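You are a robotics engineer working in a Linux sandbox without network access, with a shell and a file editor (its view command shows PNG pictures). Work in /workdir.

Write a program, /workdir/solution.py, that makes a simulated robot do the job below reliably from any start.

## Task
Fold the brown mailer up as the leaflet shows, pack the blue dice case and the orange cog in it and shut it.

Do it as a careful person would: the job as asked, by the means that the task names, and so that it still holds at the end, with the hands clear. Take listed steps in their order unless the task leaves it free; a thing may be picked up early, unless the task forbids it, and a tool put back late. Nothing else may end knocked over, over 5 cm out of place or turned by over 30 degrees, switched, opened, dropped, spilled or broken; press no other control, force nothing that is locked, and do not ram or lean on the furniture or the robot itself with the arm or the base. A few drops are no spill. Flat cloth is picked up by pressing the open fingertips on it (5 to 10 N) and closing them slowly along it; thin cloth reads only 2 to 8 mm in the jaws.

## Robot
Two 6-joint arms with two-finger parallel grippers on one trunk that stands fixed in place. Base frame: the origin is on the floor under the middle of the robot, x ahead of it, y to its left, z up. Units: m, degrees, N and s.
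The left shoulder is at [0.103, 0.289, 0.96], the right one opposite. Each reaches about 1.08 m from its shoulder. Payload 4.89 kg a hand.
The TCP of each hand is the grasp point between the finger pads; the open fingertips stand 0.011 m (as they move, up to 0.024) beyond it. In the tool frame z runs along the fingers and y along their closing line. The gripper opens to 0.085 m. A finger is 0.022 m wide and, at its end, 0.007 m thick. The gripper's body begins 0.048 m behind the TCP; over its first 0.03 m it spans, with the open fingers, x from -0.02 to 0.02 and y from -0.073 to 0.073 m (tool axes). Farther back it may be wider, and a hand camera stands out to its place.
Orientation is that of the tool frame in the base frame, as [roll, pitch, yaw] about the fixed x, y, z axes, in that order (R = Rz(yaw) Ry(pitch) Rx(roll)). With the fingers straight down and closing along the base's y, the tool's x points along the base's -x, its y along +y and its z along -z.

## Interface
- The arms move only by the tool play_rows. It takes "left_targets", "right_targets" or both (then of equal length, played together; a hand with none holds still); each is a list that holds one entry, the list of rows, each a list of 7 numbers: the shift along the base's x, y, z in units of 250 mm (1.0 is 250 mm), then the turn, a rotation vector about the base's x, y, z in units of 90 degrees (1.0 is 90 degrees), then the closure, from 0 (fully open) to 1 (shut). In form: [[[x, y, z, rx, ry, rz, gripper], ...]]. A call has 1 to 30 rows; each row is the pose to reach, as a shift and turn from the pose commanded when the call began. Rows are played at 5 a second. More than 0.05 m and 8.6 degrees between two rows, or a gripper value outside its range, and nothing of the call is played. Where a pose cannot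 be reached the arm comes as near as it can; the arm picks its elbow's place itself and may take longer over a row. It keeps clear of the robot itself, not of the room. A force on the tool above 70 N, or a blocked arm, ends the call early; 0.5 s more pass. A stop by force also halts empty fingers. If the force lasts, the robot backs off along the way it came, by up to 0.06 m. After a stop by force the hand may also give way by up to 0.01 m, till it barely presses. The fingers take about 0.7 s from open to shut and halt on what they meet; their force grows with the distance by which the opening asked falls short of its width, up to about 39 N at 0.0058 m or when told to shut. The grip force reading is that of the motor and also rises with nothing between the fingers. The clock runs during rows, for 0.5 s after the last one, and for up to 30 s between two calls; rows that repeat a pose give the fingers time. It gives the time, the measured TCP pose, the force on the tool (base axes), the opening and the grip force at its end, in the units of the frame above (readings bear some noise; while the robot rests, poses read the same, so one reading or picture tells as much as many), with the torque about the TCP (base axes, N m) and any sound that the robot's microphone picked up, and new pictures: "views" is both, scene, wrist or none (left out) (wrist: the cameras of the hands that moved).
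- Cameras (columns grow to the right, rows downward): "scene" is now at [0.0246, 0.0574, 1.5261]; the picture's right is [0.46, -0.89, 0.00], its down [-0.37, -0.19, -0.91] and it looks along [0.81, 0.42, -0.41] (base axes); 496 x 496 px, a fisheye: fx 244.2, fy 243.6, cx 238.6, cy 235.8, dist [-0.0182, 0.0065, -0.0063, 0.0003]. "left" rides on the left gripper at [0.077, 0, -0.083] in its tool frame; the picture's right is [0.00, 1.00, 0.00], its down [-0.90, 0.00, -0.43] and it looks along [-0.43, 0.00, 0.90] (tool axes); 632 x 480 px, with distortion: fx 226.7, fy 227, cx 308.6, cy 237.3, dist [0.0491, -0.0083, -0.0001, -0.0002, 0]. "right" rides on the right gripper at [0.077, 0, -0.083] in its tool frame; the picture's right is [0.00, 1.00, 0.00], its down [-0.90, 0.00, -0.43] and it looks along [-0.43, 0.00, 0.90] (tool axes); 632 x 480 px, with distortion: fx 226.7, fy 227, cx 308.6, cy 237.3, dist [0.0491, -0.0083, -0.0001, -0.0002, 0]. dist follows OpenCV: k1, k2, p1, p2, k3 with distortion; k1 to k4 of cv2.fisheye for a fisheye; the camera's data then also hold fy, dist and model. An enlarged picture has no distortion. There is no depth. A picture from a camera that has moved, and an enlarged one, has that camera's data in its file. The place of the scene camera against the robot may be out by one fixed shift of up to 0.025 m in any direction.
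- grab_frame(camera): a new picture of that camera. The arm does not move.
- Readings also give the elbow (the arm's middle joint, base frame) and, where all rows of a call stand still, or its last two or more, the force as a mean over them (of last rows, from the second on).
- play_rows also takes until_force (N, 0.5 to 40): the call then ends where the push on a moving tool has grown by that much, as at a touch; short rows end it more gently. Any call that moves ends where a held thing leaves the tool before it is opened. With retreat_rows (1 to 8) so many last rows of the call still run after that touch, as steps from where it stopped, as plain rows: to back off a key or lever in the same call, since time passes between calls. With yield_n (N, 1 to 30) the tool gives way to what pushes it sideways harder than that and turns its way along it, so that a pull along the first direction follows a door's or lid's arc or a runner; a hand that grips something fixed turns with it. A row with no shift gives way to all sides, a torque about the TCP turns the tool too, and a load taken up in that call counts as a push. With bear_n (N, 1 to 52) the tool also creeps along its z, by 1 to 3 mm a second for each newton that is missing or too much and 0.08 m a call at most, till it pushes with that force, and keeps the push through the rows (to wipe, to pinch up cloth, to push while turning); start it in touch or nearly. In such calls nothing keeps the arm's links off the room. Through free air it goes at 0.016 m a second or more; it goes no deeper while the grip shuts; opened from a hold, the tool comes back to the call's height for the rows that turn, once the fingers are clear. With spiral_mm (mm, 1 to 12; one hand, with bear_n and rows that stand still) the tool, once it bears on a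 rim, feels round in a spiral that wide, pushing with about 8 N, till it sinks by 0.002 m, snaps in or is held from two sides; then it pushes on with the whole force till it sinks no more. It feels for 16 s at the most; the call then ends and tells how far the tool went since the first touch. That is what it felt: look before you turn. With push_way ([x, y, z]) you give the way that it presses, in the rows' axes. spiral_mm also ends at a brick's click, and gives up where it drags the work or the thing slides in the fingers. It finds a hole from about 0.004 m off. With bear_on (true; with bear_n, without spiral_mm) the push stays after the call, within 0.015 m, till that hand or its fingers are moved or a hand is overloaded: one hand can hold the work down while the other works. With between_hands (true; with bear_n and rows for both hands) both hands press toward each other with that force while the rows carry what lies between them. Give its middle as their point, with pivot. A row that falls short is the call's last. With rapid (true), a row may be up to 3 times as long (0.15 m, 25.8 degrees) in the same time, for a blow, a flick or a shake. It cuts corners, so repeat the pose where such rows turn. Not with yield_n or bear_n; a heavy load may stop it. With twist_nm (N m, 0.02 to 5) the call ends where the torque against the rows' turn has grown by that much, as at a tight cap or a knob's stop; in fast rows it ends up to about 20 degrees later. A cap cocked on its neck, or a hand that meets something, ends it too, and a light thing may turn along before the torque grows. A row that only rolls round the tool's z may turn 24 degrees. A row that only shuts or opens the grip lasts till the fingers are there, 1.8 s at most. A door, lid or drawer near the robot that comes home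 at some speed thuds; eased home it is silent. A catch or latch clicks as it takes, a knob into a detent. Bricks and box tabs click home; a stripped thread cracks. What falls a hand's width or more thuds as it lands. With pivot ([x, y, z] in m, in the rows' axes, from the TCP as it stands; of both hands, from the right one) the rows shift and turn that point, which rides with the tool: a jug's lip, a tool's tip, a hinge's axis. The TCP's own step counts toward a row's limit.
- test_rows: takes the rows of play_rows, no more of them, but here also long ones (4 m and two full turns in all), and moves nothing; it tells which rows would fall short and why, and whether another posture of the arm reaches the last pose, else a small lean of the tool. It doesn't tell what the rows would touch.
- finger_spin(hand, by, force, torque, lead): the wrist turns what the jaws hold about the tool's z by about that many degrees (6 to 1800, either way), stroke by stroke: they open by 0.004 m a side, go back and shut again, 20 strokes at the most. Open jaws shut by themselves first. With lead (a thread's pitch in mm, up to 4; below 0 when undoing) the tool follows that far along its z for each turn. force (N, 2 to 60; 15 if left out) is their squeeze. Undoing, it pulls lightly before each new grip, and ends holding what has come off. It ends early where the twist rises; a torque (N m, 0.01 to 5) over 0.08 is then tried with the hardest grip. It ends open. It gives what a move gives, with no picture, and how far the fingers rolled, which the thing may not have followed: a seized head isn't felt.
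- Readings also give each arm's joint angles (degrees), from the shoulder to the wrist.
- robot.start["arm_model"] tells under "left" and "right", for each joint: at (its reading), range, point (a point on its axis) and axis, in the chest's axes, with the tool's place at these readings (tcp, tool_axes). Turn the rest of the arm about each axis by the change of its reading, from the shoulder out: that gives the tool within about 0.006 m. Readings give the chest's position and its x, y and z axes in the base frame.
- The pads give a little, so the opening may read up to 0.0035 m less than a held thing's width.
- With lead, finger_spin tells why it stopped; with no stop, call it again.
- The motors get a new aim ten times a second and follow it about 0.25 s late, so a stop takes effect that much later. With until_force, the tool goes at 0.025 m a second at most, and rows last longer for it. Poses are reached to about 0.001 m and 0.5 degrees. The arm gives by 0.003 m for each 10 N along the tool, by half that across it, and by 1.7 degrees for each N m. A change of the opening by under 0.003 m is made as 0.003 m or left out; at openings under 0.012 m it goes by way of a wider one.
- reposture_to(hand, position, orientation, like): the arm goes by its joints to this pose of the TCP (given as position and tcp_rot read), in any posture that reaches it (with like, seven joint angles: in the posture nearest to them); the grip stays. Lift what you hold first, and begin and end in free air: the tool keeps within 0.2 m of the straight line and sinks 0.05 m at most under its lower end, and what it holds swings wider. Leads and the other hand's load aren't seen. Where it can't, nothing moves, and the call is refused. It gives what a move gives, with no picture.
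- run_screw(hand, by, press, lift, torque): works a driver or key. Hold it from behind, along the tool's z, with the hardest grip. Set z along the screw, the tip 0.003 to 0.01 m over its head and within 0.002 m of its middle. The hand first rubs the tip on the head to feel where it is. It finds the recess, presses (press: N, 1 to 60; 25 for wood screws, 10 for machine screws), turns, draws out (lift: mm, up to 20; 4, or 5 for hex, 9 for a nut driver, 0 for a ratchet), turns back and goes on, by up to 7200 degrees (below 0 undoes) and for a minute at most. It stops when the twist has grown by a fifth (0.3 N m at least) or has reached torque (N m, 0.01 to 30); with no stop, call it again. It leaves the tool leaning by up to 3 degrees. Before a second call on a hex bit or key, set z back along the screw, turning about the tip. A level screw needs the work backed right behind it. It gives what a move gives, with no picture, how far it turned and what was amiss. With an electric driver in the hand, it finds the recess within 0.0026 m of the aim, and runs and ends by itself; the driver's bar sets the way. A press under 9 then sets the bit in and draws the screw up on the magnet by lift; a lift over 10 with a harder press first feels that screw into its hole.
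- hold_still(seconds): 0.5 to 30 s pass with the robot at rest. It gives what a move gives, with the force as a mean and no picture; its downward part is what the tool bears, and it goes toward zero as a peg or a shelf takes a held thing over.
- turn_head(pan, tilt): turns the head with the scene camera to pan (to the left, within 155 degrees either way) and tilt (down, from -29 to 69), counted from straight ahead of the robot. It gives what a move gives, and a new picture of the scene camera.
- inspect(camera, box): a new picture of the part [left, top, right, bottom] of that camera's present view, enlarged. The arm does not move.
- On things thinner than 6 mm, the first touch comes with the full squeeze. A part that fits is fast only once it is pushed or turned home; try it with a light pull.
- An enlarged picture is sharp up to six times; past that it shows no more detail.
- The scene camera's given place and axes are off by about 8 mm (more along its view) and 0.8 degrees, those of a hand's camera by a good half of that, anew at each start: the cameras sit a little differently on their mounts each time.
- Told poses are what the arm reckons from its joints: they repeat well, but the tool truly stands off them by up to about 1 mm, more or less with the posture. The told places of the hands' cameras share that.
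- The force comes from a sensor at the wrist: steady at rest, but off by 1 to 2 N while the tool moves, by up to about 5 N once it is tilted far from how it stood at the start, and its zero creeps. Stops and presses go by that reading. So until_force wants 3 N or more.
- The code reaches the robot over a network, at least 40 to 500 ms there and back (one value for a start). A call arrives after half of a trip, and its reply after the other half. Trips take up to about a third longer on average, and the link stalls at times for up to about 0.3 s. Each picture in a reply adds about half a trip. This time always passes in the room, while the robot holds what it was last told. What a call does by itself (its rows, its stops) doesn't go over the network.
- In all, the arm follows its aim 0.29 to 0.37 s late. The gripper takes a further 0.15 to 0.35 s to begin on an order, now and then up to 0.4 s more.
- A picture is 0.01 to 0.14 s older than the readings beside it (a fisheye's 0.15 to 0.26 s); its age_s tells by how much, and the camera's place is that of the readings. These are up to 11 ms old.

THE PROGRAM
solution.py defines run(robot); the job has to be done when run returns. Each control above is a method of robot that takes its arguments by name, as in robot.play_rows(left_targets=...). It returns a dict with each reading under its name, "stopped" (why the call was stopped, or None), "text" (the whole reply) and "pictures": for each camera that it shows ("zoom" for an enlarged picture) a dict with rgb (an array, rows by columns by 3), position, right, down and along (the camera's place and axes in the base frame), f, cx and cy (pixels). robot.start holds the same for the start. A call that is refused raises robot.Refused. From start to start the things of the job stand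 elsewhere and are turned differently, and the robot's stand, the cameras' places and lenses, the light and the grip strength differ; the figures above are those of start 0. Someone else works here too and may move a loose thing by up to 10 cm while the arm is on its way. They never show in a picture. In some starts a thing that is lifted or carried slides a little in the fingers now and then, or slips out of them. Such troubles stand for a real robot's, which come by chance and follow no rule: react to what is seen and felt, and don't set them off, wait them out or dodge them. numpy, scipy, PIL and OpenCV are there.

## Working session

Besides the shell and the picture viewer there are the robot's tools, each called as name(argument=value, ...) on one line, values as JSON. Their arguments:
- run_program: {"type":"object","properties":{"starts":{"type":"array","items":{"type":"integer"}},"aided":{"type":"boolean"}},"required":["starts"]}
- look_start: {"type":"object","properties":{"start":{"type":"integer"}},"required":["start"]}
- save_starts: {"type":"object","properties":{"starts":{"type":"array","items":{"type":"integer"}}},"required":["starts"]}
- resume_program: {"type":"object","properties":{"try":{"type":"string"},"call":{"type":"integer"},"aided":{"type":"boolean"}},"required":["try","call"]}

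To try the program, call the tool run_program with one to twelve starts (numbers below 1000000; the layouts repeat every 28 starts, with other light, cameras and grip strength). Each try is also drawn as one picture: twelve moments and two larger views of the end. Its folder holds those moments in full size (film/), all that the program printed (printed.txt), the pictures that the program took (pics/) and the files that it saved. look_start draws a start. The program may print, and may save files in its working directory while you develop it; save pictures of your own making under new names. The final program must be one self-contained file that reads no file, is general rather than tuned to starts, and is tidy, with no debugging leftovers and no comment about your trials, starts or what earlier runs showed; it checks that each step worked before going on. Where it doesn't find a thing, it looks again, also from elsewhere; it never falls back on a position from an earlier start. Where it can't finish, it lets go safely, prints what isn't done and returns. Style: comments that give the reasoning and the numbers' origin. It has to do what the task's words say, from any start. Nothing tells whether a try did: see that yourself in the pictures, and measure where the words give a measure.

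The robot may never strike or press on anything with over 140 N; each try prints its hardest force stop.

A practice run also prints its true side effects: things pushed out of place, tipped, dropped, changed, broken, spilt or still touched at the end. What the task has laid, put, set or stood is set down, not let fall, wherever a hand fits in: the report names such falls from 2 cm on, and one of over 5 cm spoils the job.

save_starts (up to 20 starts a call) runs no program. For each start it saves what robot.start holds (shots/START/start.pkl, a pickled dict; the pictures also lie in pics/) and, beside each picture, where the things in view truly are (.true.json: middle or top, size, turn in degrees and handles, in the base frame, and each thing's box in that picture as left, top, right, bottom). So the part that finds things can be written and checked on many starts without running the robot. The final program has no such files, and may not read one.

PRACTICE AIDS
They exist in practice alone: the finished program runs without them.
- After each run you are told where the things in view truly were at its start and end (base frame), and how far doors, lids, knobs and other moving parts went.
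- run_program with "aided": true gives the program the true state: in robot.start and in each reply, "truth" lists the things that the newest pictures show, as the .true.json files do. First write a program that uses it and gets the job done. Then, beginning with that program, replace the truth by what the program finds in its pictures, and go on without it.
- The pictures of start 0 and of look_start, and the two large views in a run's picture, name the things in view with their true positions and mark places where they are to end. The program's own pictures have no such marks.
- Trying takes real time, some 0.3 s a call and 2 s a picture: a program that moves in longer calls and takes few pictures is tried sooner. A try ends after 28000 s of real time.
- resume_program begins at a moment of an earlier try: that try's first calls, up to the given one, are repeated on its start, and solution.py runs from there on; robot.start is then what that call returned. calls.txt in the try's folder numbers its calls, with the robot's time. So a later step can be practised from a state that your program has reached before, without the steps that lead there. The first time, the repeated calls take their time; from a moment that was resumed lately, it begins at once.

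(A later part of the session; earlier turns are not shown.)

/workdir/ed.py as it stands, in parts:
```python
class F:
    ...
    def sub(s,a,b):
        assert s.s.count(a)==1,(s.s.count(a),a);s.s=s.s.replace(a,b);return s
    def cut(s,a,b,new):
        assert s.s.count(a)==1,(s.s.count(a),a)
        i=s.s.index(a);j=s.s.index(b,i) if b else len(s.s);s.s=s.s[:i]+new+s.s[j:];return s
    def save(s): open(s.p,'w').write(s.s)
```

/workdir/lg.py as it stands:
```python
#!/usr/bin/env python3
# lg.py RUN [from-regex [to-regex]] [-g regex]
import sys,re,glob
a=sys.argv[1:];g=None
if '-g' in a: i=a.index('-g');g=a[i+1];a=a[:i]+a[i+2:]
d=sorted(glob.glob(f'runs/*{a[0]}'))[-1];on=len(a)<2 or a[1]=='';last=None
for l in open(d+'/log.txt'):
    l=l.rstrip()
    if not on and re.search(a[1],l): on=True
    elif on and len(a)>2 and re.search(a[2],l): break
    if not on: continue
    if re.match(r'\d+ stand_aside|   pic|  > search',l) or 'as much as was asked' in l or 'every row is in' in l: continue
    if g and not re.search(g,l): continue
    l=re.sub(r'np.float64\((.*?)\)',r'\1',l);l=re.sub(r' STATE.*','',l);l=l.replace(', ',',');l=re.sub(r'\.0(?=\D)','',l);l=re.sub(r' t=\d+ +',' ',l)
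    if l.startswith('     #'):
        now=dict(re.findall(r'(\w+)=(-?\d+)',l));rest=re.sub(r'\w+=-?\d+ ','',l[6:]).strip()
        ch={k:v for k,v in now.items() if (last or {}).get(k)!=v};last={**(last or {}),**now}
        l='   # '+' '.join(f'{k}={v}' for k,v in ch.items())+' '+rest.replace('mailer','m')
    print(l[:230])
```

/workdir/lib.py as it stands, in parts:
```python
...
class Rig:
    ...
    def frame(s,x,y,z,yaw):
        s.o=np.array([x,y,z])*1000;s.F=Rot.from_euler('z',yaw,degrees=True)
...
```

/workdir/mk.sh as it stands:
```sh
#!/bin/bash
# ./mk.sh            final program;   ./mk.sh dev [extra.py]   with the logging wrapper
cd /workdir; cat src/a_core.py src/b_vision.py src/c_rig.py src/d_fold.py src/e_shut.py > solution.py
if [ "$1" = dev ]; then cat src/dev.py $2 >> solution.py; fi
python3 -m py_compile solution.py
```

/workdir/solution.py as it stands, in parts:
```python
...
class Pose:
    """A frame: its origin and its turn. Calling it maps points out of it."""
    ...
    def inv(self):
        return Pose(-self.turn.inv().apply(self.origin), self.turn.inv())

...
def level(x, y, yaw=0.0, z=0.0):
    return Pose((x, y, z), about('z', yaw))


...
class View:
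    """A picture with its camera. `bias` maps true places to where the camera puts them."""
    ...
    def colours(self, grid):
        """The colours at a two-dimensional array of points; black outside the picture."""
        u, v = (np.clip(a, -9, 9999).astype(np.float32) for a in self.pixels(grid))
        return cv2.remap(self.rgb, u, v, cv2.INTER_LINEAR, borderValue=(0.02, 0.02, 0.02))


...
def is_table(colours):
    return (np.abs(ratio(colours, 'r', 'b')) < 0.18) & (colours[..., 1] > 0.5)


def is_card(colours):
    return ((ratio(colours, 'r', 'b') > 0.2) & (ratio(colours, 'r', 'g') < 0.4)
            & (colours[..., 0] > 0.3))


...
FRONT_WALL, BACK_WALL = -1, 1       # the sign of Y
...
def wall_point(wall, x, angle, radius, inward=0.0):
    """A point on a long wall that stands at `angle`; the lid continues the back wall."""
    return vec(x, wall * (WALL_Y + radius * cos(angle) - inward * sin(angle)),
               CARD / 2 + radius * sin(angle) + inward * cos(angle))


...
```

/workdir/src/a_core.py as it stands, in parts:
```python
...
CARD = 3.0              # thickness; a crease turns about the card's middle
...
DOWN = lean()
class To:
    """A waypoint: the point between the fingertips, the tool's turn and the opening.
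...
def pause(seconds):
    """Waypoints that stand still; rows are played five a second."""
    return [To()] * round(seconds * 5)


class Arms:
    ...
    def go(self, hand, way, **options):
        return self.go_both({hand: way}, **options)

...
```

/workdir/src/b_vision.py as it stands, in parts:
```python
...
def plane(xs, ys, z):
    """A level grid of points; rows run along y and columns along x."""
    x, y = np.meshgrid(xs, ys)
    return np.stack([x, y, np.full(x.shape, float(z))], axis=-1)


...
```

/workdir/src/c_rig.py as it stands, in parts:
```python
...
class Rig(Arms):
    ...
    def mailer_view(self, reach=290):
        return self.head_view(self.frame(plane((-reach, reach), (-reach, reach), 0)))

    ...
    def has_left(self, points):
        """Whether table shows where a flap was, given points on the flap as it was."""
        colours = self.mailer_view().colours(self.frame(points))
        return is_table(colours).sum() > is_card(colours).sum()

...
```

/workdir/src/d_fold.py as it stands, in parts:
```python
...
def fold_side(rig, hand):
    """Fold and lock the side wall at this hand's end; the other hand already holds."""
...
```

```bash
cd /workdir; ./lg.py 036_start8 '== start_long' | head -70; ls runs/036_start8 runs/036_start8/pics | tail -40
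```

```text
== start_long_walls () after call 80
  > fit_mailer ([518.2,0.1,739.1],-89.6)
  > locate moved ([-0,-0.1,0],-0)
   #  m[0,-0,3]/-0 case[446,70,10]/90 cog[-444,74,9]/-150
82 hover:906 | l [-158.4,-79.3,60.2] F[-0.5,-0.6,-0.2] w0 | r [158,79.1,60.3] F[0.8,-0.2,0.4] w0.0
  > fit_mailer ([518.3,0.4,739.1],-89.7)
  > locate moved ([-0.3,0.1,0],-0.1)
   #  m[0,-0,3]/-0 case[446,70,10]/90 cog[-444,73,9]/-150
84 slide_blank:880 | l [-159,-79.4,8.8] F[-0.4,-0.3,-0.4] w0 | r [158.1,79,8.9] F[-0.3,0.3,0.6] w0.0
85 slide_blank:883 touch | l [-158.8,-79.6,0.6] F[-0,-0.5,-0.2] w0.0
86 slide_blank:883 touch | r [158.1,79.3,-0.4] F[0,0.3,0.5] w0.0
87 slide_blank:893 | l [-158.8,-79.6,0.6] F[-0.5,-1.3,2.5] w0 | r [158.1,79.2,-0.4] F[0.2,-0.2,2.7] w0.0
88 slide_blank:893 | l [-147.6,-79.6,0.6] F[-1.2,-1.3,2.6] w0 | r [147.3,79.5,-0.4] F[1.2,-0.2,2.8] w0.0
89 slide_blank:893 | l [-146.4,-67.1,0.6] F[-1.2,-3.2,3.8] w0 | r [146.1,66.8,-0.4] F[0.2,1.6,2.8] w0.0
90 slide_blank:895 | l [-147.2,-166.9,0.6] F[-1.4,1.2,2.7] w0 | r [146.3,-34.1,-0] F[0.3,2.1,3.2] w0.0
91 slide_blank:898 | l [-151.1,-71.9,-0.7] F[0.1,-0.6,0] w0 | r [149.9,69.8,-0.4] F[-0.1,-1.1,4.3] w0.0
92 slide_blank:899 | l [-154.1,-74.7,60.7] F[-0.7,-0.1,-0.9] w0 | r [153.1,74,59.6] F[0,0.7,0.2] w0.0
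  > fit_mailer ([419.9,-0.3,739.3],-90.3)
  > locate moved ([0.3,2.1,0],-0.4)
   #  m[-0,0,3]/0 case[444,174,10]/90 cog[-446,166,9]/-150
95 seesaw:1000 | l [-18.6,-110.4,11] F[-1.1,-1.4,-0.9] w0 | r [129.6,245.5,34] F[3.2,-2,0.8] w0.0
   #  m[-0,0,3]/0
97 seesaw:1003 | l [-18.5,-111.2,-8.3] F[-1.6,-0.5,1] w0.0
   # FW=-3 m[-0,-3,18]/0/t15
99 seesaw:1004 | r [59.9,244.9,31.9] F[4,-1.4,0.8] w0.0
   #  m[-0,-3,18]/0/t15
101 seesaw:1005 | l [-18.5,-110.6,10.7] F[-1,-0.8,-1.1] w0.0
   # FW=-1 m[-1,-3,14]/0/t11
103 seesaw:1006 | l [-44.9,11.8,45.1] F[-0.9,-0.8,-0.8] w0.0
   #  m[-1,-3,14]/0/t11
105 seesaw:1007 | l [-44.9,12.2,10.3] F[-1.4,-0.8,1.5] w0.0
   # BW=7 L=5 m[-1,-3,6]/1/t4
107 seesaw:1008 | l [-45.2,12.9,3.5] F[-5.5,-4.3,28.8] w0.0
   # BW=11 L=8 m[-1,-3,2]/1
109 seesaw:1009 | r [48,100.2,191.3] F[3.3,-1.2,0.4] w0.0
   # BW=72 L=11 TF=3 m[-1,-3,2]/1
  > has_left False
112 seesaw:1011 | r [189.7,149,170.2] F[0.8,0.2,-0.2] w0.0
   # BW=29 m[-1,-3,2]/1
  > seesaw False
114 lift_holder:1034 | l [-202.1,-8.4,112] F[-1.1,-0.6,-0.6] w0.0
  > fit_mailer ([417.3,1,739.3],-89.1)
  > locate moved ([-1.3,-2.6,0],1.3)
   #  m[-1,-0,3]/0 case[449,166,10]/89 cog[-441,179,9]/-151
117 hover:906 | l [-158.7,-79.4,60.1] F[-0.4,-0.7,-0.1] w0 | r [158.2,79.7,60.1] F[-0.2,0.1,0.6] w0.0
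  > fit_mailer None
  > fit_mailer ([417.3,1.7,739.3],-89)
  > locate moved ([-0.7,0,0],0)
   #  m[-0,-0,3]/0 case[450,166,10]/89 cog[-440,179,9]/-151
121 slide_blank:880 | l [-158.5,-79.6,9.1] F[-0,-0.6,-0.4] w0 | r [158.3,79.8,9] F[-0.4,0.5,0.3] w0.0
122 slide_blank:883 | l [-158,-79.5,-7.1] F[-0.1,-0.5,-0.2] w0.0
123 slide_blank:883 touch | r [158.9,80,-0.5] F[-0.4,0.4,0.5] w0.0
124 slide_blank:893 | l [-158.1,-79.4,0.3] F[-0.1,-0.5,-0.8] w0 | r [158.9,80,-0.5] F[-0,-0.3,2.8] w0.0
125 slide_blank:893 | l [-148.4,-79.9,-0.4] F[-3,-1.6,-0.4] w0 | r [148.9,80.7,-0.4] F[2.8,0.7,3.1] w0.0
126 slide_blank:893 | l [-148.9,-69.6,-1.1] F[-9.7,-6.3,-0.7] w0 | r [149.3,69.7,0.3] F[10.7,6.1,3.4] w0.0
127 slide_blank:895 | l [-148.1,-70.9,-0.8] F[-9.8,-4.7,-1] w0 | r [151.3,61.8,-0.4] F[8.5,5,2.1] w0.0
128 slide_blank:898 | l [-150.5,-71,0.1] F[-0.1,-0.3,0.2] w0 | r [150.3,71.3,-0.5] F[0.2,-2.1,3.3] w0.0
129 slide_blank:899 | l [-153.5,-75.1,60.3] F[-0.3,-0.8,-0.4] w0 | r [153.6,74.5,60] F[0.1,-0.1,0.3] w0.0
  > fit_mailer ([416.2,2.6,738.8],-89.7)
  > locate moved ([-2.6,3.4,0],0.3)
   #  m[-0,-0,3]/-0 case[449,172,10]/90 cog[-441,175,9]/-150
132 hover:906 | l [-158.8,-79.5,59.6] F[-0.3,-0.7,-0.2] w0 | r [158.2,79.8,60] F[0.1,1,0.2] w0.0
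  > fit_mailer None
  > fit_mailer ([416.4,2.9,738.8],-89.7)
  > locate moved ([-0.2,0.1,0],-0)
   #  m[-0,-0,3]/-0 case[449,172,10]/90 cog[-441,175,9]/-150
136 slide_blank:880 | l [-158.5,-80,8.6] F[-0.1,-0.4,-0.3] w0 | r [158.7,79.5,8.8] F[0.1,-0.1,0] w0.0
137 slide_blank:883 | l [-158.6,-79.9,-6.9] F[-0,-0.9,-0.4] w0.0
138 slide_blank:883 touch | r [158.8,79.8,0.2] F[-0.1,0.4,0.9] w0.0
139 slide_blank:893 | l [-158.4,-79.8,0.6] F[-0.4,-0.1,-1.1] w0 | r [158.8,79.7,0.2] F[0.2,-0.8,3.7] w0.0
185_zoom.json
185_zoom.png
187_zoom.json
187_zoom.png
189_zoom.json
189_zoom.png
191_zoom.json
191_zoom.png
192_zoom.json
192_zoom.png
195_zoom.json
195_zoom.png
198_zoom.json
198_zoom.png
200_zoom.json
200_zoom.png
202_zoom.json
202_zoom.png
214_zoom.json
214_zoom.png
217_zoom.json
217_zoom.png
219_zoom.json
219_zoom.png
221_zoom.json
221_zoom.png
223_zoom.json
223_zoom.png
225_zoom.json
225_zoom.png
227_zoom.json
227_zoom.png
229_zoom.json
229_zoom.png
231_zoom.json
231_zoom.png
232_zoom.json
232_zoom.png
235_zoom.json
235_zoom.pngException ignored on flushing sys.stdout:
BrokenPipeError: [Errno 32] Broken pipe
```

```bash
cd /workdir; ./lg.py 036_start1 '== start_long' | head -50; ls runs/036_start1/pics | tail -12
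```

```text
== start_long_walls () after call 95
  > fit_mailer ([517.4,0.1,739.8],-90.1)
  > locate moved ([-0.1,-0,0],0)
   #  m[1,-0,2]/0 case[447,72,9]/-90 cog[-443,75,8]/145
97 hover:906 | l [-158.3,-79.1,60.1] F[0.1,-0.1,0.6] w0 | r [158.6,80.1,59.9] F[-0,0.1,0.3] w0.0
  > fit_mailer ([517.6,0.3,739.8],-90.2)
  > locate moved ([-0.3,0.1,0],-0.1)
   #  m[1,-1,2]/0 case[447,72,9]/-90 cog[-443,75,8]/145
99 slide_blank:880 | l [-159.1,-79,9.2] F[0.5,0,0.6] w0 | r [158.8,79.2,8.9] F[-0.1,0.1,0.2] w0.0
100 slide_blank:883 touch | l [-158.5,-79.2,-0.3] F[0.4,0.1,1.1] w0.0
101 slide_blank:883 touch | r [158.8,79.6,0.5] F[-0.8,0.3,0.8] w0.0
102 slide_blank:893 | l [-158.5,-79.2,-0.3] F[-0.1,-0.2,3.3] w0 | r [158.8,79.6,0.5] F[-0.3,0.2,3] w0.0
103 slide_blank:893 | l [-147.8,-79.1,-0.1] F[-2.2,-0.7,3.2] w0 | r [148,79.8,0.3] F[1.7,-0.2,2.9] w0.0
104 slide_blank:893 | l [-145.8,-66.8,-0.2] F[-0.5,-2.8,4.8] w0 | r [146.1,67.3,0.1] F[-0.2,1.5,2.8] w0.0
105 slide_blank:895 | l [-144.7,-166.1,-0.1] F[-1,1.8,3.3] w0 | r [147.6,-32.3,0.2] F[1,2.3,3.4] w0.0
106 slide_blank:898 | l [-150.1,-71.5,-1.5] F[0.3,-0.3,0.3] w0 | r [149.7,70.1,0.1] F[-1.4,-2.1,4.4] w0.0
107 slide_blank:899 | l [-153.4,-74.5,60.2] F[0.3,-0.2,0] w0 | r [153.9,74.3,59.7] F[0.1,-0.4,-0.1] w0.0
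  > fit_mailer ([420.8,0.9,740],-91.2)
  > locate moved ([-1.2,2.6,0],-0.9)
   #  m[2,0,2]/0 case[444,177,9]/-89 cog[-446,164,8]/146
110 seesaw:1000 | l [-18,-110.9,11.1] F[-1,-1,-0.7] w0 | r [130.2,244.8,33.6] F[0.6,0.3,1.5] w0.0
   #  m[2,0,2]/0
112 seesaw:1003 | l [-18.2,-110.7,-8.1] F[-1.1,-1.1,1.3] w0.0
   # FW=-3 m[2,-3,17]/0/t15
114 seesaw:1004 | r [60,244.9,31.8] F[1,0.7,1.3] w0.0
   #  m[2,-3,17]/0/t15
116 seesaw:1005 | l [-18.1,-111,11.2] F[-1.6,-1.5,-1] w0.0
   # FW=-1 m[2,-2,13]/0/t11
118 seesaw:1006 | l [-45.3,12.3,45.2] F[-1,-1.4,-0.8] w0.0
   #  m[1,-3,13]/0/t11
120 seesaw:1007 | l [-45.2,12.6,10.9] F[-1.6,-1,1.7] w0.0
   # BW=6 L=4 m[1,-3,7]/1/t4
122 seesaw:1008 | l [-45.5,11.8,2.9] F[-5.4,-7.8,29.8] w0.0
   # BW=11 L=8 m[1,-3,1]/1
124 seesaw:1009 | r [48.1,100.4,191.5] F[1.1,1.9,1.2] w0.0
   # BW=72 L=11 TF=3 m[1,-3,1]/1
  > has_left False
127 seesaw:1011 | r [190.1,149.8,170.7] F[0.1,0.6,-0.1] w0.0
   # BW=30 m[1,-3,1]/1
  > seesaw False
129 lift_holder:1034 | l [-201.5,-8.7,112.7] F[-1.5,-1.3,-1] w0.0
  > fit_mailer ([417.9,1.9,740],-89.9)
  > locate moved ([-0.9,-2.9,0],1.3)
   #  m[2,0,2]/-0 case[449,169,9]/-90 cog[-441,177,8]/145
132 hover:906 | l [-158.5,-79,60.1] F[0.5,0.1,0.3] w0 | r [158.4,79.8,59.8] F[-0.1,0.6,0.3] w0.0
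  > fit_mailer None
  > fit_mailer ([418.1,2.3,740],-89.9)
  > locate moved ([-0.4,0.3,0],0)
   #  m[2,-0,2]/-0 case[450,169,9]/-90 cog[-440,177,8]/145
136 slide_blank:880 | l [-158.4,-79.5,8.6] F[0.1,-0.2,0.8] w0 | r [158.2,79.3,8.9] F[-0.1,0.6,0.4] w0.0
207_zoom.json
207_zoom.png
219_zoom.json
219_zoom.png
222_zoom.json
222_zoom.png
224_zoom.json
224_zoom.png
236_zoom.json
236_zoom.png
238_zoom.json
238_zoom.png
```

```bash
cd /workdir; ls runs/036_start8/pics | grep png | tr '\n' ' '; ls runs/036_start1/pics | grep png | tr '\n' ' '; cat /tmp/tt.py; cat mont.py
```

```text
000_left.png 000_right.png 000_scene.png 001_scene.png 003_zoom.png 007_left.png 011_left.png 016_right.png 020_right.png 022_zoom.png 023_zoom.png 024_zoom.png 026_zoom.png 027_zoom.png 030_right.png 042_zoom.png 043_zoom.png 044_zoom.png 045_zoom.png 049_left.png 061_zoom.png 062_zoom.png 063_zoom.png 066_zoom.png 081_zoom.png 084_left.png 088_left.png 093_right.png 097_right.png 099_zoom.png 100_zoom.png 103_zoom.png 115_zoom.png 118_zoom.png 120_zoom.png 122_zoom.png 124_zoom.png 126_zoom.png 129_zoom.png 131_zoom.png 133_zoom.png 134_zoom.png 136_zoom.png 140_zoom.png 142_zoom.png 145_zoom.png 157_zoom.png 159_zoom.png 162_zoom.png 174_zoom.png 176_zoom.png 178_zoom.png 181_zoom.png 183_zoom.png 185_zoom.png 187_zoom.png 189_zoom.png 191_zoom.png 192_zoom.png 195_zoom.png 198_zoom.png 200_zoom.png 202_zoom.png 214_zoom.png 217_zoom.png 219_zoom.png 221_zoom.png 223_zoom.png 225_zoom.png 227_zoom.png 229_zoom.png 231_zoom.png 232_zoom.png 235_zoom.png 000_left.png 000_right.png 000_scene.png 001_scene.png 003_zoom.png 007_left.png 011_left.png 016_right.png 020_right.png 023_zoom.png 024_zoom.png 025_zoom.png 026_zoom.png 027_zoom.png 031_right.png 042_zoom.png 043_zoom.png 044_zoom.png 045_zoom.png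 049_left.png 060_zoom.png 061_zoom.png 062_zoom.png 066_zoom.png 080_zoom.png 083_zoom.png 099_zoom.png 102_left.png 106_left.png 111_right.png 115_right.png 117_zoom.png 118_zoom.png 120_zoom.png 133_zoom.png 136_zoom.png 138_zoom.png 140_zoom.png 142_zoom.png 144_zoom.png 147_zoom.png 149_zoom.png 151_zoom.png 152_zoom.png 154_zoom.png 158_zoom.png 160_zoom.png 162_zoom.png 175_zoom.png 177_zoom.png 179_zoom.png 181_zoom.png 183_zoom.png 185_zoom.png 188_zoom.png 190_zoom.png 192_zoom.png 194_zoom.png 195_zoom.png 197_zoom.png 201_zoom.png 203_zoom.png 205_zoom.png 207_zoom.png 219_zoom.png 222_zoom.png 224_zoom.png 236_zoom.png 238_zoom.png import sys,json,glob,pickle,time,numpy as np
sys.path.insert(0,'/workdir')
from solution import *
from PIL import Image
def load(f):
    c=json.load(open(f[:-4]+'.json'));c['rgb']=np.array(Image.open(f).convert('RGB'));return c
p=lambda t:None if t is None else (round(t.origin[0],1),round(t.yaw,1))
for d in sorted(glob.glob('/workdir/runs/035*')):
    t=time.time()
    print(d[-8:],[(f[-9:-4],p(find_table(View(load(f)),740))) for f in sorted(glob.glob(d+'/pics/0[012]*.png')) if '000_' not in f and 'scene' not in f][:6],round(time.time()-t,1))
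import sys
from PIL import Image, ImageDraw
import os
def mont(files,cols=3,out='/tmp/m.png',w=None):
    ims=[Image.open(f).convert('RGB') for f in files]
    if w: ims=[i.resize((w,int(i.size[1]*w/i.size[0])),Image.LANCZOS) for i in ims]
    W=max(i.size[0] for i in ims);H=max(i.size[1] for i in ims)
    rows=(len(ims)+cols-1)//cols
    m=Image.new('RGB',(W*cols,H*rows))
    d=ImageDraw.Draw(m)
    for k,(i,f) in enumerate(zip(ims,files)):
        m.paste(i,(W*(k%cols),H*(k//cols))); d.text((W*(k%cols)+3,H*(k//cols)+3),os.path.basename(f),fill=(255,255,0))
    m.save(out)
if __name__=='__main__':
    a=sys.argv[1:]
    mont(a[3:],int(a[1]),a[0],int(a[2]) or None)
```

```bash
cd /workdir; python3 mont.py /tmp/m.png 2 560 runs/036_start8/pics/134_zoom.png runs/036_start1/pics/152_zoom.png
```

```text
(no output)
```

View /tmp/m.png

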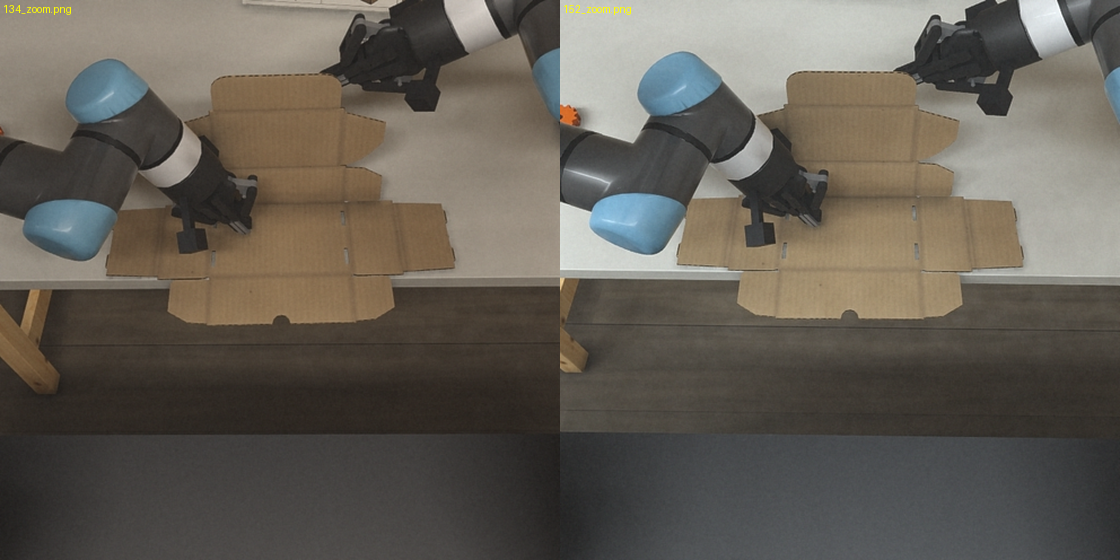

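```bash
cd /workdir; ./lg.py 036_start10 '== fold_side' | cut -c1-200
```

```text
== fold_side ('left',) after call 223
  > fit_mailer ([682.2,-1.1,739.6],-90.2)
  > locate moved ([-0.2,0.6,0],-0.1)
   # BW=85 FW=90 LBE=94 LFE=90 RBE=93 RFE=92 m[-0,-0,2]/0 case[444,109,9]/-90 cog[-446,107,8]/-120
225 get_under_strip:1227 | l [-247.8,-36,8.6] F[-0.5,-1.3,0.6] w0.0
   #  m[-0,-0,2]/0
227 get_under_strip:1228 | r [37.3,-44.9,50.8] F[0.3,-0.4,-0.2] w2.9
   # FW=92 m[-0,2,23]/0/t23
229 get_under_strip:1231 | l [-211.9,-36.4,8.4] F[-0.4,-0.9,0.7] w0.0
   # LOW=1 m[-0,2,23]/0/t23
231 get_under_strip:1232 | r [37.4,-55.7,9.3] F[1.9,0.1,6.3] w2.9 | l [-209.8,-35.5,13.3] F[-0.7,-1.3,-0.3] w0.0
   # FW=90 LIW=6 LOW=11 LWT=6 m[-0,-1,1]/0
233 get_under_strip:1235 | r [37.3,-55.7,9.3] F[3.6,-2.6,21.3] w2.9
   # FW=89 m[-0,-1,2]/0
  > get_under_strip True
235 roll_strip:1262 | l [-85.4,-10.1,116.8] F[-0.9,0.1,0.7] w0.0
   # LIW=9 LOW=90 LWT=10 m[-0,-1,1]/0
237 roll_strip:1264 | l [-78.6,-10.2,25.1] F[1.1,0.9,1.8] w33.6
   # BW=86 LBE=92 LIW=50 LWT=99 m[-0,-1,1]/0
   ! ['heard: click,click','stopped in row 17 (left hand): the held thing left the tool; the commanded pose is now the measured one']
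240 roll_strip:1268 | l [-91.2,-10.3,12.2] F[1.8,-2.2,5.8] w11.5
   # BW=87 LBE=90 LIW=100 LWT=81 m[-0,-1,1]/0
242 roll_strip:1272 | l [-89.9,-10.2,80.2] F[-0,0.3,-0.8] w30.0
   # BW=88 LIW=98 m[-0,-1,2]/0
244 roll_strip:1274 | l [-88.9,-9.6,71.4] F[-0.1,0.1,0.4] w0.0
   #  m[-0,-1,2]/0
246 roll_strip:1275 | l [-88.4,-9.6,66] F[0,-2.6,14.8] w0.0
   # LIW=93 LWT=86 m[-0,-1,1]/0
248 roll_strip:1276 | l [-229.9,-39.6,150.7] F[0.4,0.2,-0.1] w0.0
   #  m[-0,-1,2]/0
  > roll_strip True
  > fit_mailer ([682.3,-0.9,739.6],-90.9)
  > locate moved ([-0.2,0,0],-0.7)
   #  m[0,-1,2]/1 case[442,114,9]/-89 cog[-448,102,8]/-119
251 pinch_front_wall:1121 | l [-37.8,-53.7,9.4] F[0.1,0.3,-0.1] w13.7
252 pinch_front_wall:1123 | l [-38.1,-55.2,9.7] F[-0.3,-2.4,0.3] w2.9
253 hold:1134 | l [-38.1,-55.1,9.7] F[-2.1,-7.6,22] w2.9
   # FW=90 m[0,-0,2]/-0
255 release:1143 | r [232.1,-52.7,149] F[-0.4,0.1,-0.4] w30.0
== fold_side ('right',) after call 255
  > fit_mailer ([683.4,-1.2,739.6],-91.3)
  > locate moved ([0.3,1.2,0],-0.4)
   #  m[-0,-1,2]/0 case[441,117,9]/-89 cog[-449,98,8]/-119
257 get_under_strip:1227 | r [247.3,-35.9,8.7] F[0.5,0.1,-0.6] w0.0
   #  m[-0,-1,2]/0
259 get_under_strip:1228 | l [-38.3,-44.8,52.9] F[-0.5,-0.8,1.7] w2.9
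   # FW=91 m[-0,2,24]/0/t24
261 get_under_strip:1231 | r [211.2,-35.8,8.9] F[0.5,0,-0.4] w0.0
   # ROW=1 m[-0,2,24]/0/t24
263 get_under_strip:1232 | l [-38.1,-57.2,9.6] F[-2.3,0.1,5.7] w2.9 | r [208.6,-36,12.8] F[0.9,-0.1,-1.2] w0.0
   # RIW=6 ROW=11 RWT=6 m[-1,-2,3]/1/t1
265 get_under_strip:1235 | l [-38,-57.1,9.5] F[-2.3,-5.1,22.7] w2.9
   #  m[-1,-2,2]/1/t1
  > get_under_strip True
267 roll_strip:1262 | r [86.6,-9.4,117.1] F[0.8,-0.1,-0.2] w0.0
   # FW=90 RIW=8 ROW=90 RWT=10 m[-0,-2,2]/1
269 roll_strip:1264 | r [77.7,-10.4,25.3] F[-1.6,-0.8,1.8] w34.8
   # RBE=91 RFE=91 RIW=48 RWT=99 m[-0,-1,2]/1
   ! ['stopped in row 20 (right hand): the held thing left the tool; the commanded pose is now the measured one']
272 roll_strip:1268 | r [91.5,-10.1,8.9] F[-1.6,0.2,-0.6] w12.4
   # RBE=90 RFE=90 RIW=101 RWT=80 m[-0,-1,2]/1
274 roll_strip:1272 | r [89.8,-9.8,80] F[0.3,0.4,-0.6] w30.4
   # RIW=99 m[-0,-1,2]/1
276 roll_strip:1276 | r [230.5,-40,150] F[-0.2,0.3,0] w30.4
   #  m[-0,-1,2]/1
  > roll_strip False
278 let_go:797 | l [-38,-56.8,3.9] F[-1.1,0.6,8.5] w15.6
279 let_go:798 | l [-37.6,-57.2,60] F[-0,0.1,-0.4] w14.9
280 let_go:797 | r [230.3,-39.4,151.3] F[0,0,0] w42.4
281 let_go:798 | r [230,-39.5,211.1] F[0,-0.2,-0.7] w42.4
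```

```bash
cd /workdir; grep -n "right_back" -A28 ph1.py | head -90
```

```text
193:def right_back(r,h,a0=55,a1=94):
194-    s=SIDE[h]
195-    def pt(a): return (wall_pt(1,s*60,a,150,-13),lean(90-90*s,60,-90),0)
196-    r.move(**{h:[((s*230,60,150),lean(90-90*s,30,-90),0),(pt(a0)[0]+[s*130,0,0],pt(a0)[1]),pt(a0)]+[pt(a) for a in np.linspace(a0+8,a1,5)]},step=40,say='upright');r.snap('upright')
197-    r.move(**{h:[pt(a) for a in (80,70,a0)]+[(pt(a0)[0]+[s*130,0,0],),((s*230,20,150),lean(90-90*s,30,-90),0)]},step=40);r.snap('released')
```

```bash
cd /workdir; grep -h -B1 -A3 "heard" runs/03[236]*/log.txt | grep -v "^--" | grep -E "heard|#" | cut -c1-170 | head -40
```

```text
     # BW=85 FW=90 LBE=90 LFE=91 LIW=55 LOW=90 LWT=94 RBE=94 RFE=91 mailer[1.0, -1.0, 2.0]/-1
   ! ['heard: click, click']
     # BW=88 FW=90 LBE=90 LFE=90 LIW=100 LOW=90 LWT=80 RBE=94 RFE=91 mailer[1.0, -1.0, 2.0]/-1
     # FW=90 LBE=90 LFE=90 LIW=93 LOW=90 LWT=87 RBE=93 RFE=91 RIW=47 ROW=90 RWT=99 mailer[-1.0, -3.0, 3.0]/1
   ! ['heard: click, click', 'stopped in row 20 (right hand): the held thing left the tool; the commanded pose is now the measured one']
     # FW=90 LBE=90 LFE=90 LIW=93 LOW=90 LWT=87 RBE=90 RFE=90 RIW=100 ROW=90 RWT=80 mailer[-1.0, -3.0, 3.0]/1
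     # BW=86 FW=89 LBE=92 LFE=90 LIW=50 LOW=90 LWT=99 RBE=93 RFE=92 mailer[-0.0, -1.0, 1.0]/0
   ! ['heard: click, click', 'stopped in row 17 (left hand): the held thing left the tool; the commanded pose is now the measured one']
     # BW=87 FW=89 LBE=90 LFE=90 LIW=100 LOW=90 LWT=81 RBE=93 RFE=92 mailer[-0.0, -1.0, 1.0]/0
     # BW=87 FW=90 LBE=92 LFE=91 LIW=47 LOW=90 LWT=99 RBE=94 RFE=90 mailer[0.0, -2.0, 1.0]/-1
   ! ['heard: click, click', 'stopped in row 20 (left hand): the held thing left the tool; the commanded pose is now the measured one']
     # BW=88 FW=90 LBE=90 LFE=90 LIW=100 LOW=90 LWT=80 RBE=94 RFE=90 mailer[0.0, -2.0, 2.0]/-1
     # FW=90 LBE=90 LFE=90 LIW=94 LOW=90 LWT=85 RBE=91 RFE=90 RIW=48 ROW=90 RWT=99 mailer[-1.0, -4.0, 2.0]/0
   ! ['heard: click, click', 'stopped in row 20 (right hand): the held thing left the tool; the commanded pose is now the measured one']
     # FW=90 LBE=90 LFE=90 LIW=94 LOW=90 LWT=85 RBE=90 RFE=90 RIW=100 ROW=90 RWT=81 mailer[0.0, -4.0, 2.0]/0
```

```bash
cd /workdir; cat > /tmp/t1.py <<'E'
import sys,json,glob,re,numpy as np
sys.path.insert(0,'/workdir')
import os;os.chdir('/tmp')
from solution import *
from PIL import Image
def load(f):
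    c=json.load(open(f[:-4]+'.json'));c['rgb']=np.array(Image.open(f).convert('RGB'));return c
for d in sorted(glob.glob('/workdir/runs/036*')):
    L=open(d+'/log.txt').read().split('\n')
    st=[l for l in L if l.startswith('== start_long')][0];S=json.loads(st.split('STATE')[1]);bias=Pose(S[2][:3],Rotation.from_rotvec(S[2][3:]))
    i=[k for k,l in enumerate(L) if 'has_left' in l][0]
    fm=[l for l in L[:i] if 'fit_mailer (' in l][-1];v=list(map(float,re.findall(r'-?\d+\.\d+',fm.replace('float64',''))));fr=level(v[0],v[1],v[3],v[2])
    pics=sorted(glob.glob(d+'/pics/*zoom.png'))
    print(d[-8:],L[i-1],v)
    for f in pics:
        V=View(load(f),bias)
        pts=np.array([[wall_point(BACK_WALL,x,77,r) for x in np.arange(124.,133,2)] for r in np.arange(116.,136,3)])
        out=[]
        for s in(-1,1):
            c=V.colours(fr(pts*(s,1,1)));out.append((int(is_card(c).sum()),int(is_table(c).sum())))
        n=int(f[-12:-9])
        if 100<n<160 and V.rgb.shape and abs(V.picture['f'])>0: print('  ',n,round(V.picture['f']),out,np.round(fr.inv()(V.eye)))
E
python3 /tmp/t1.py | awk 'NR<75' | cut -c1-110 | grep -E "start|\((2|3)[0-9], "
```

```text
6_start1    pic 126 inspect scene [420.8, 0.9, 740.0, -91.2]
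   151 897 [(0, 9), (35, 0)] [  16. -389.  739.]
   152 538 [(0, 10), (35, 0)] [  16. -389.  739.]
_start10    pic 126 inspect scene [620.5, 0.3, 739.6, -90.8]
   153 927 [(0, 20), (35, 0)] [  12. -599.  747.]
   154 653 [(0, 20), (35, 0)] [  12. -599.  747.]
_start16    pic 109 inspect scene [569.7, -0.3, 739.9, -90.3]
   130 927 [(0, 10), (35, 0)] [   4. -550.  743.]
   131 626 [(0, 12), (34, 0)] [   4. -550.  743.]
   152 927 [(20, 15), (0, 35)] [   4. -550.  743.]
6_start8    pic 111 inspect scene [419.9, -0.3, 739.3, -90.3]
   133 906 [(0, 1), (35, 0)] [   9. -419.  741.]
   134 556 [(0, 2), (35, 0)] [   9. -419.  741.]
```

```bash
cd /workdir; cat ed.py; cat > /tmp/e.py <<'E'
from ed import F
F('c_rig').cut('    def has_left(self, points):','    def can_reach','''    def sees_through(self, points):
        """Whether table shows behind these points, so that no flap is there."""
        colours = self.mailer_view().colours(self.frame(points))
        return is_table(colours).sum() > is_card(colours).sum()

''').save()
f=F('d_fold')
f.sub('''    risen = rig.has_left(plane(np.arange(-125.0, -100, 4), np.arange(165.0, 190, 4), CARD))
''','''    # Seen from the head, the raised wing's tip stands out past the flat blank's outline.
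    risen = not rig.sees_through([[wall_point(BACK_WALL, x, 77, radius) for x in range(124, 133, 2)]
                                  for radius in range(116, 136, 3)])
''').sub('rig.has_left(spots)','rig.sees_through(spots)')
f.cut("    clicked = 'click' in rig.heard\n","def fold_side(",'''
    # Let go, and press the wall's top level, which drives the tabs right home.
    rig.go(hand, [To(turn=DOWN, gap=30), To(), To((side * 89.5, y, 80))], step=20)
    rig.go(hand, [To(gap=0)] + pause(0.4) + [To((side * 89.5, y, 71))])
    rig.go(hand, [To((side * 89.5, y, 58))], step=3, until_force=20)
    rig.go(hand, [To((side * 89.5, y, 95)), To((side * 230, -40, 150))])
    return 'click' in rig.heard


''').save()
F('e_shut').sub('rig.has_left(','rig.sees_through(').save()
f=F('dev');f.s=f.s.replace('has_left','sees_through') if hasattr(f,'s') else None
E
cat ed.py
```

```text
class F:
    def __init__(s,p): s.p='/workdir/src/'+p+'.py';s.s=open(s.p).read()
    def sub(s,a,b):
        assert s.s.count(a)==1,(s.s.count(a),a);s.s=s.s.replace(a,b);return s
    def cut(s,a,b,new):
        assert s.s.count(a)==1,(s.s.count(a),a)
        i=s.s.index(a);j=s.s.index(b,i) if b else len(s.s);s.s=s.s[:i]+new+s.s[j:];return s
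    def save(s): open(s.p,'w').write(s.s)
class F:
    def __init__(s,p): s.p='/workdir/src/'+p+'.py';s.s=open(s.p).read()
    def sub(s,a,b):
        assert s.s.count(a)==1,(s.s.count(a),a);s.s=s.s.replace(a,b);return s
    def cut(s,a,b,new):
        assert s.s.count(a)==1,(s.s.count(a),a)
        i=s.s.index(a);j=s.s.index(b,i) if b else len(s.s);s.s=s.s[:i]+new+s.s[j:];return s
    def save(s): open(s.p,'w').write(s.s)
```

```bash
cd /workdir; sed -i '$d' /tmp/e.py; PYTHONPATH=. python3 /tmp/e.py && sed -i 's/has_left/sees_through/g' src/dev.py && ./mk.sh dev && grep -n "has_left" solution.py
```

```text
(no output)
```

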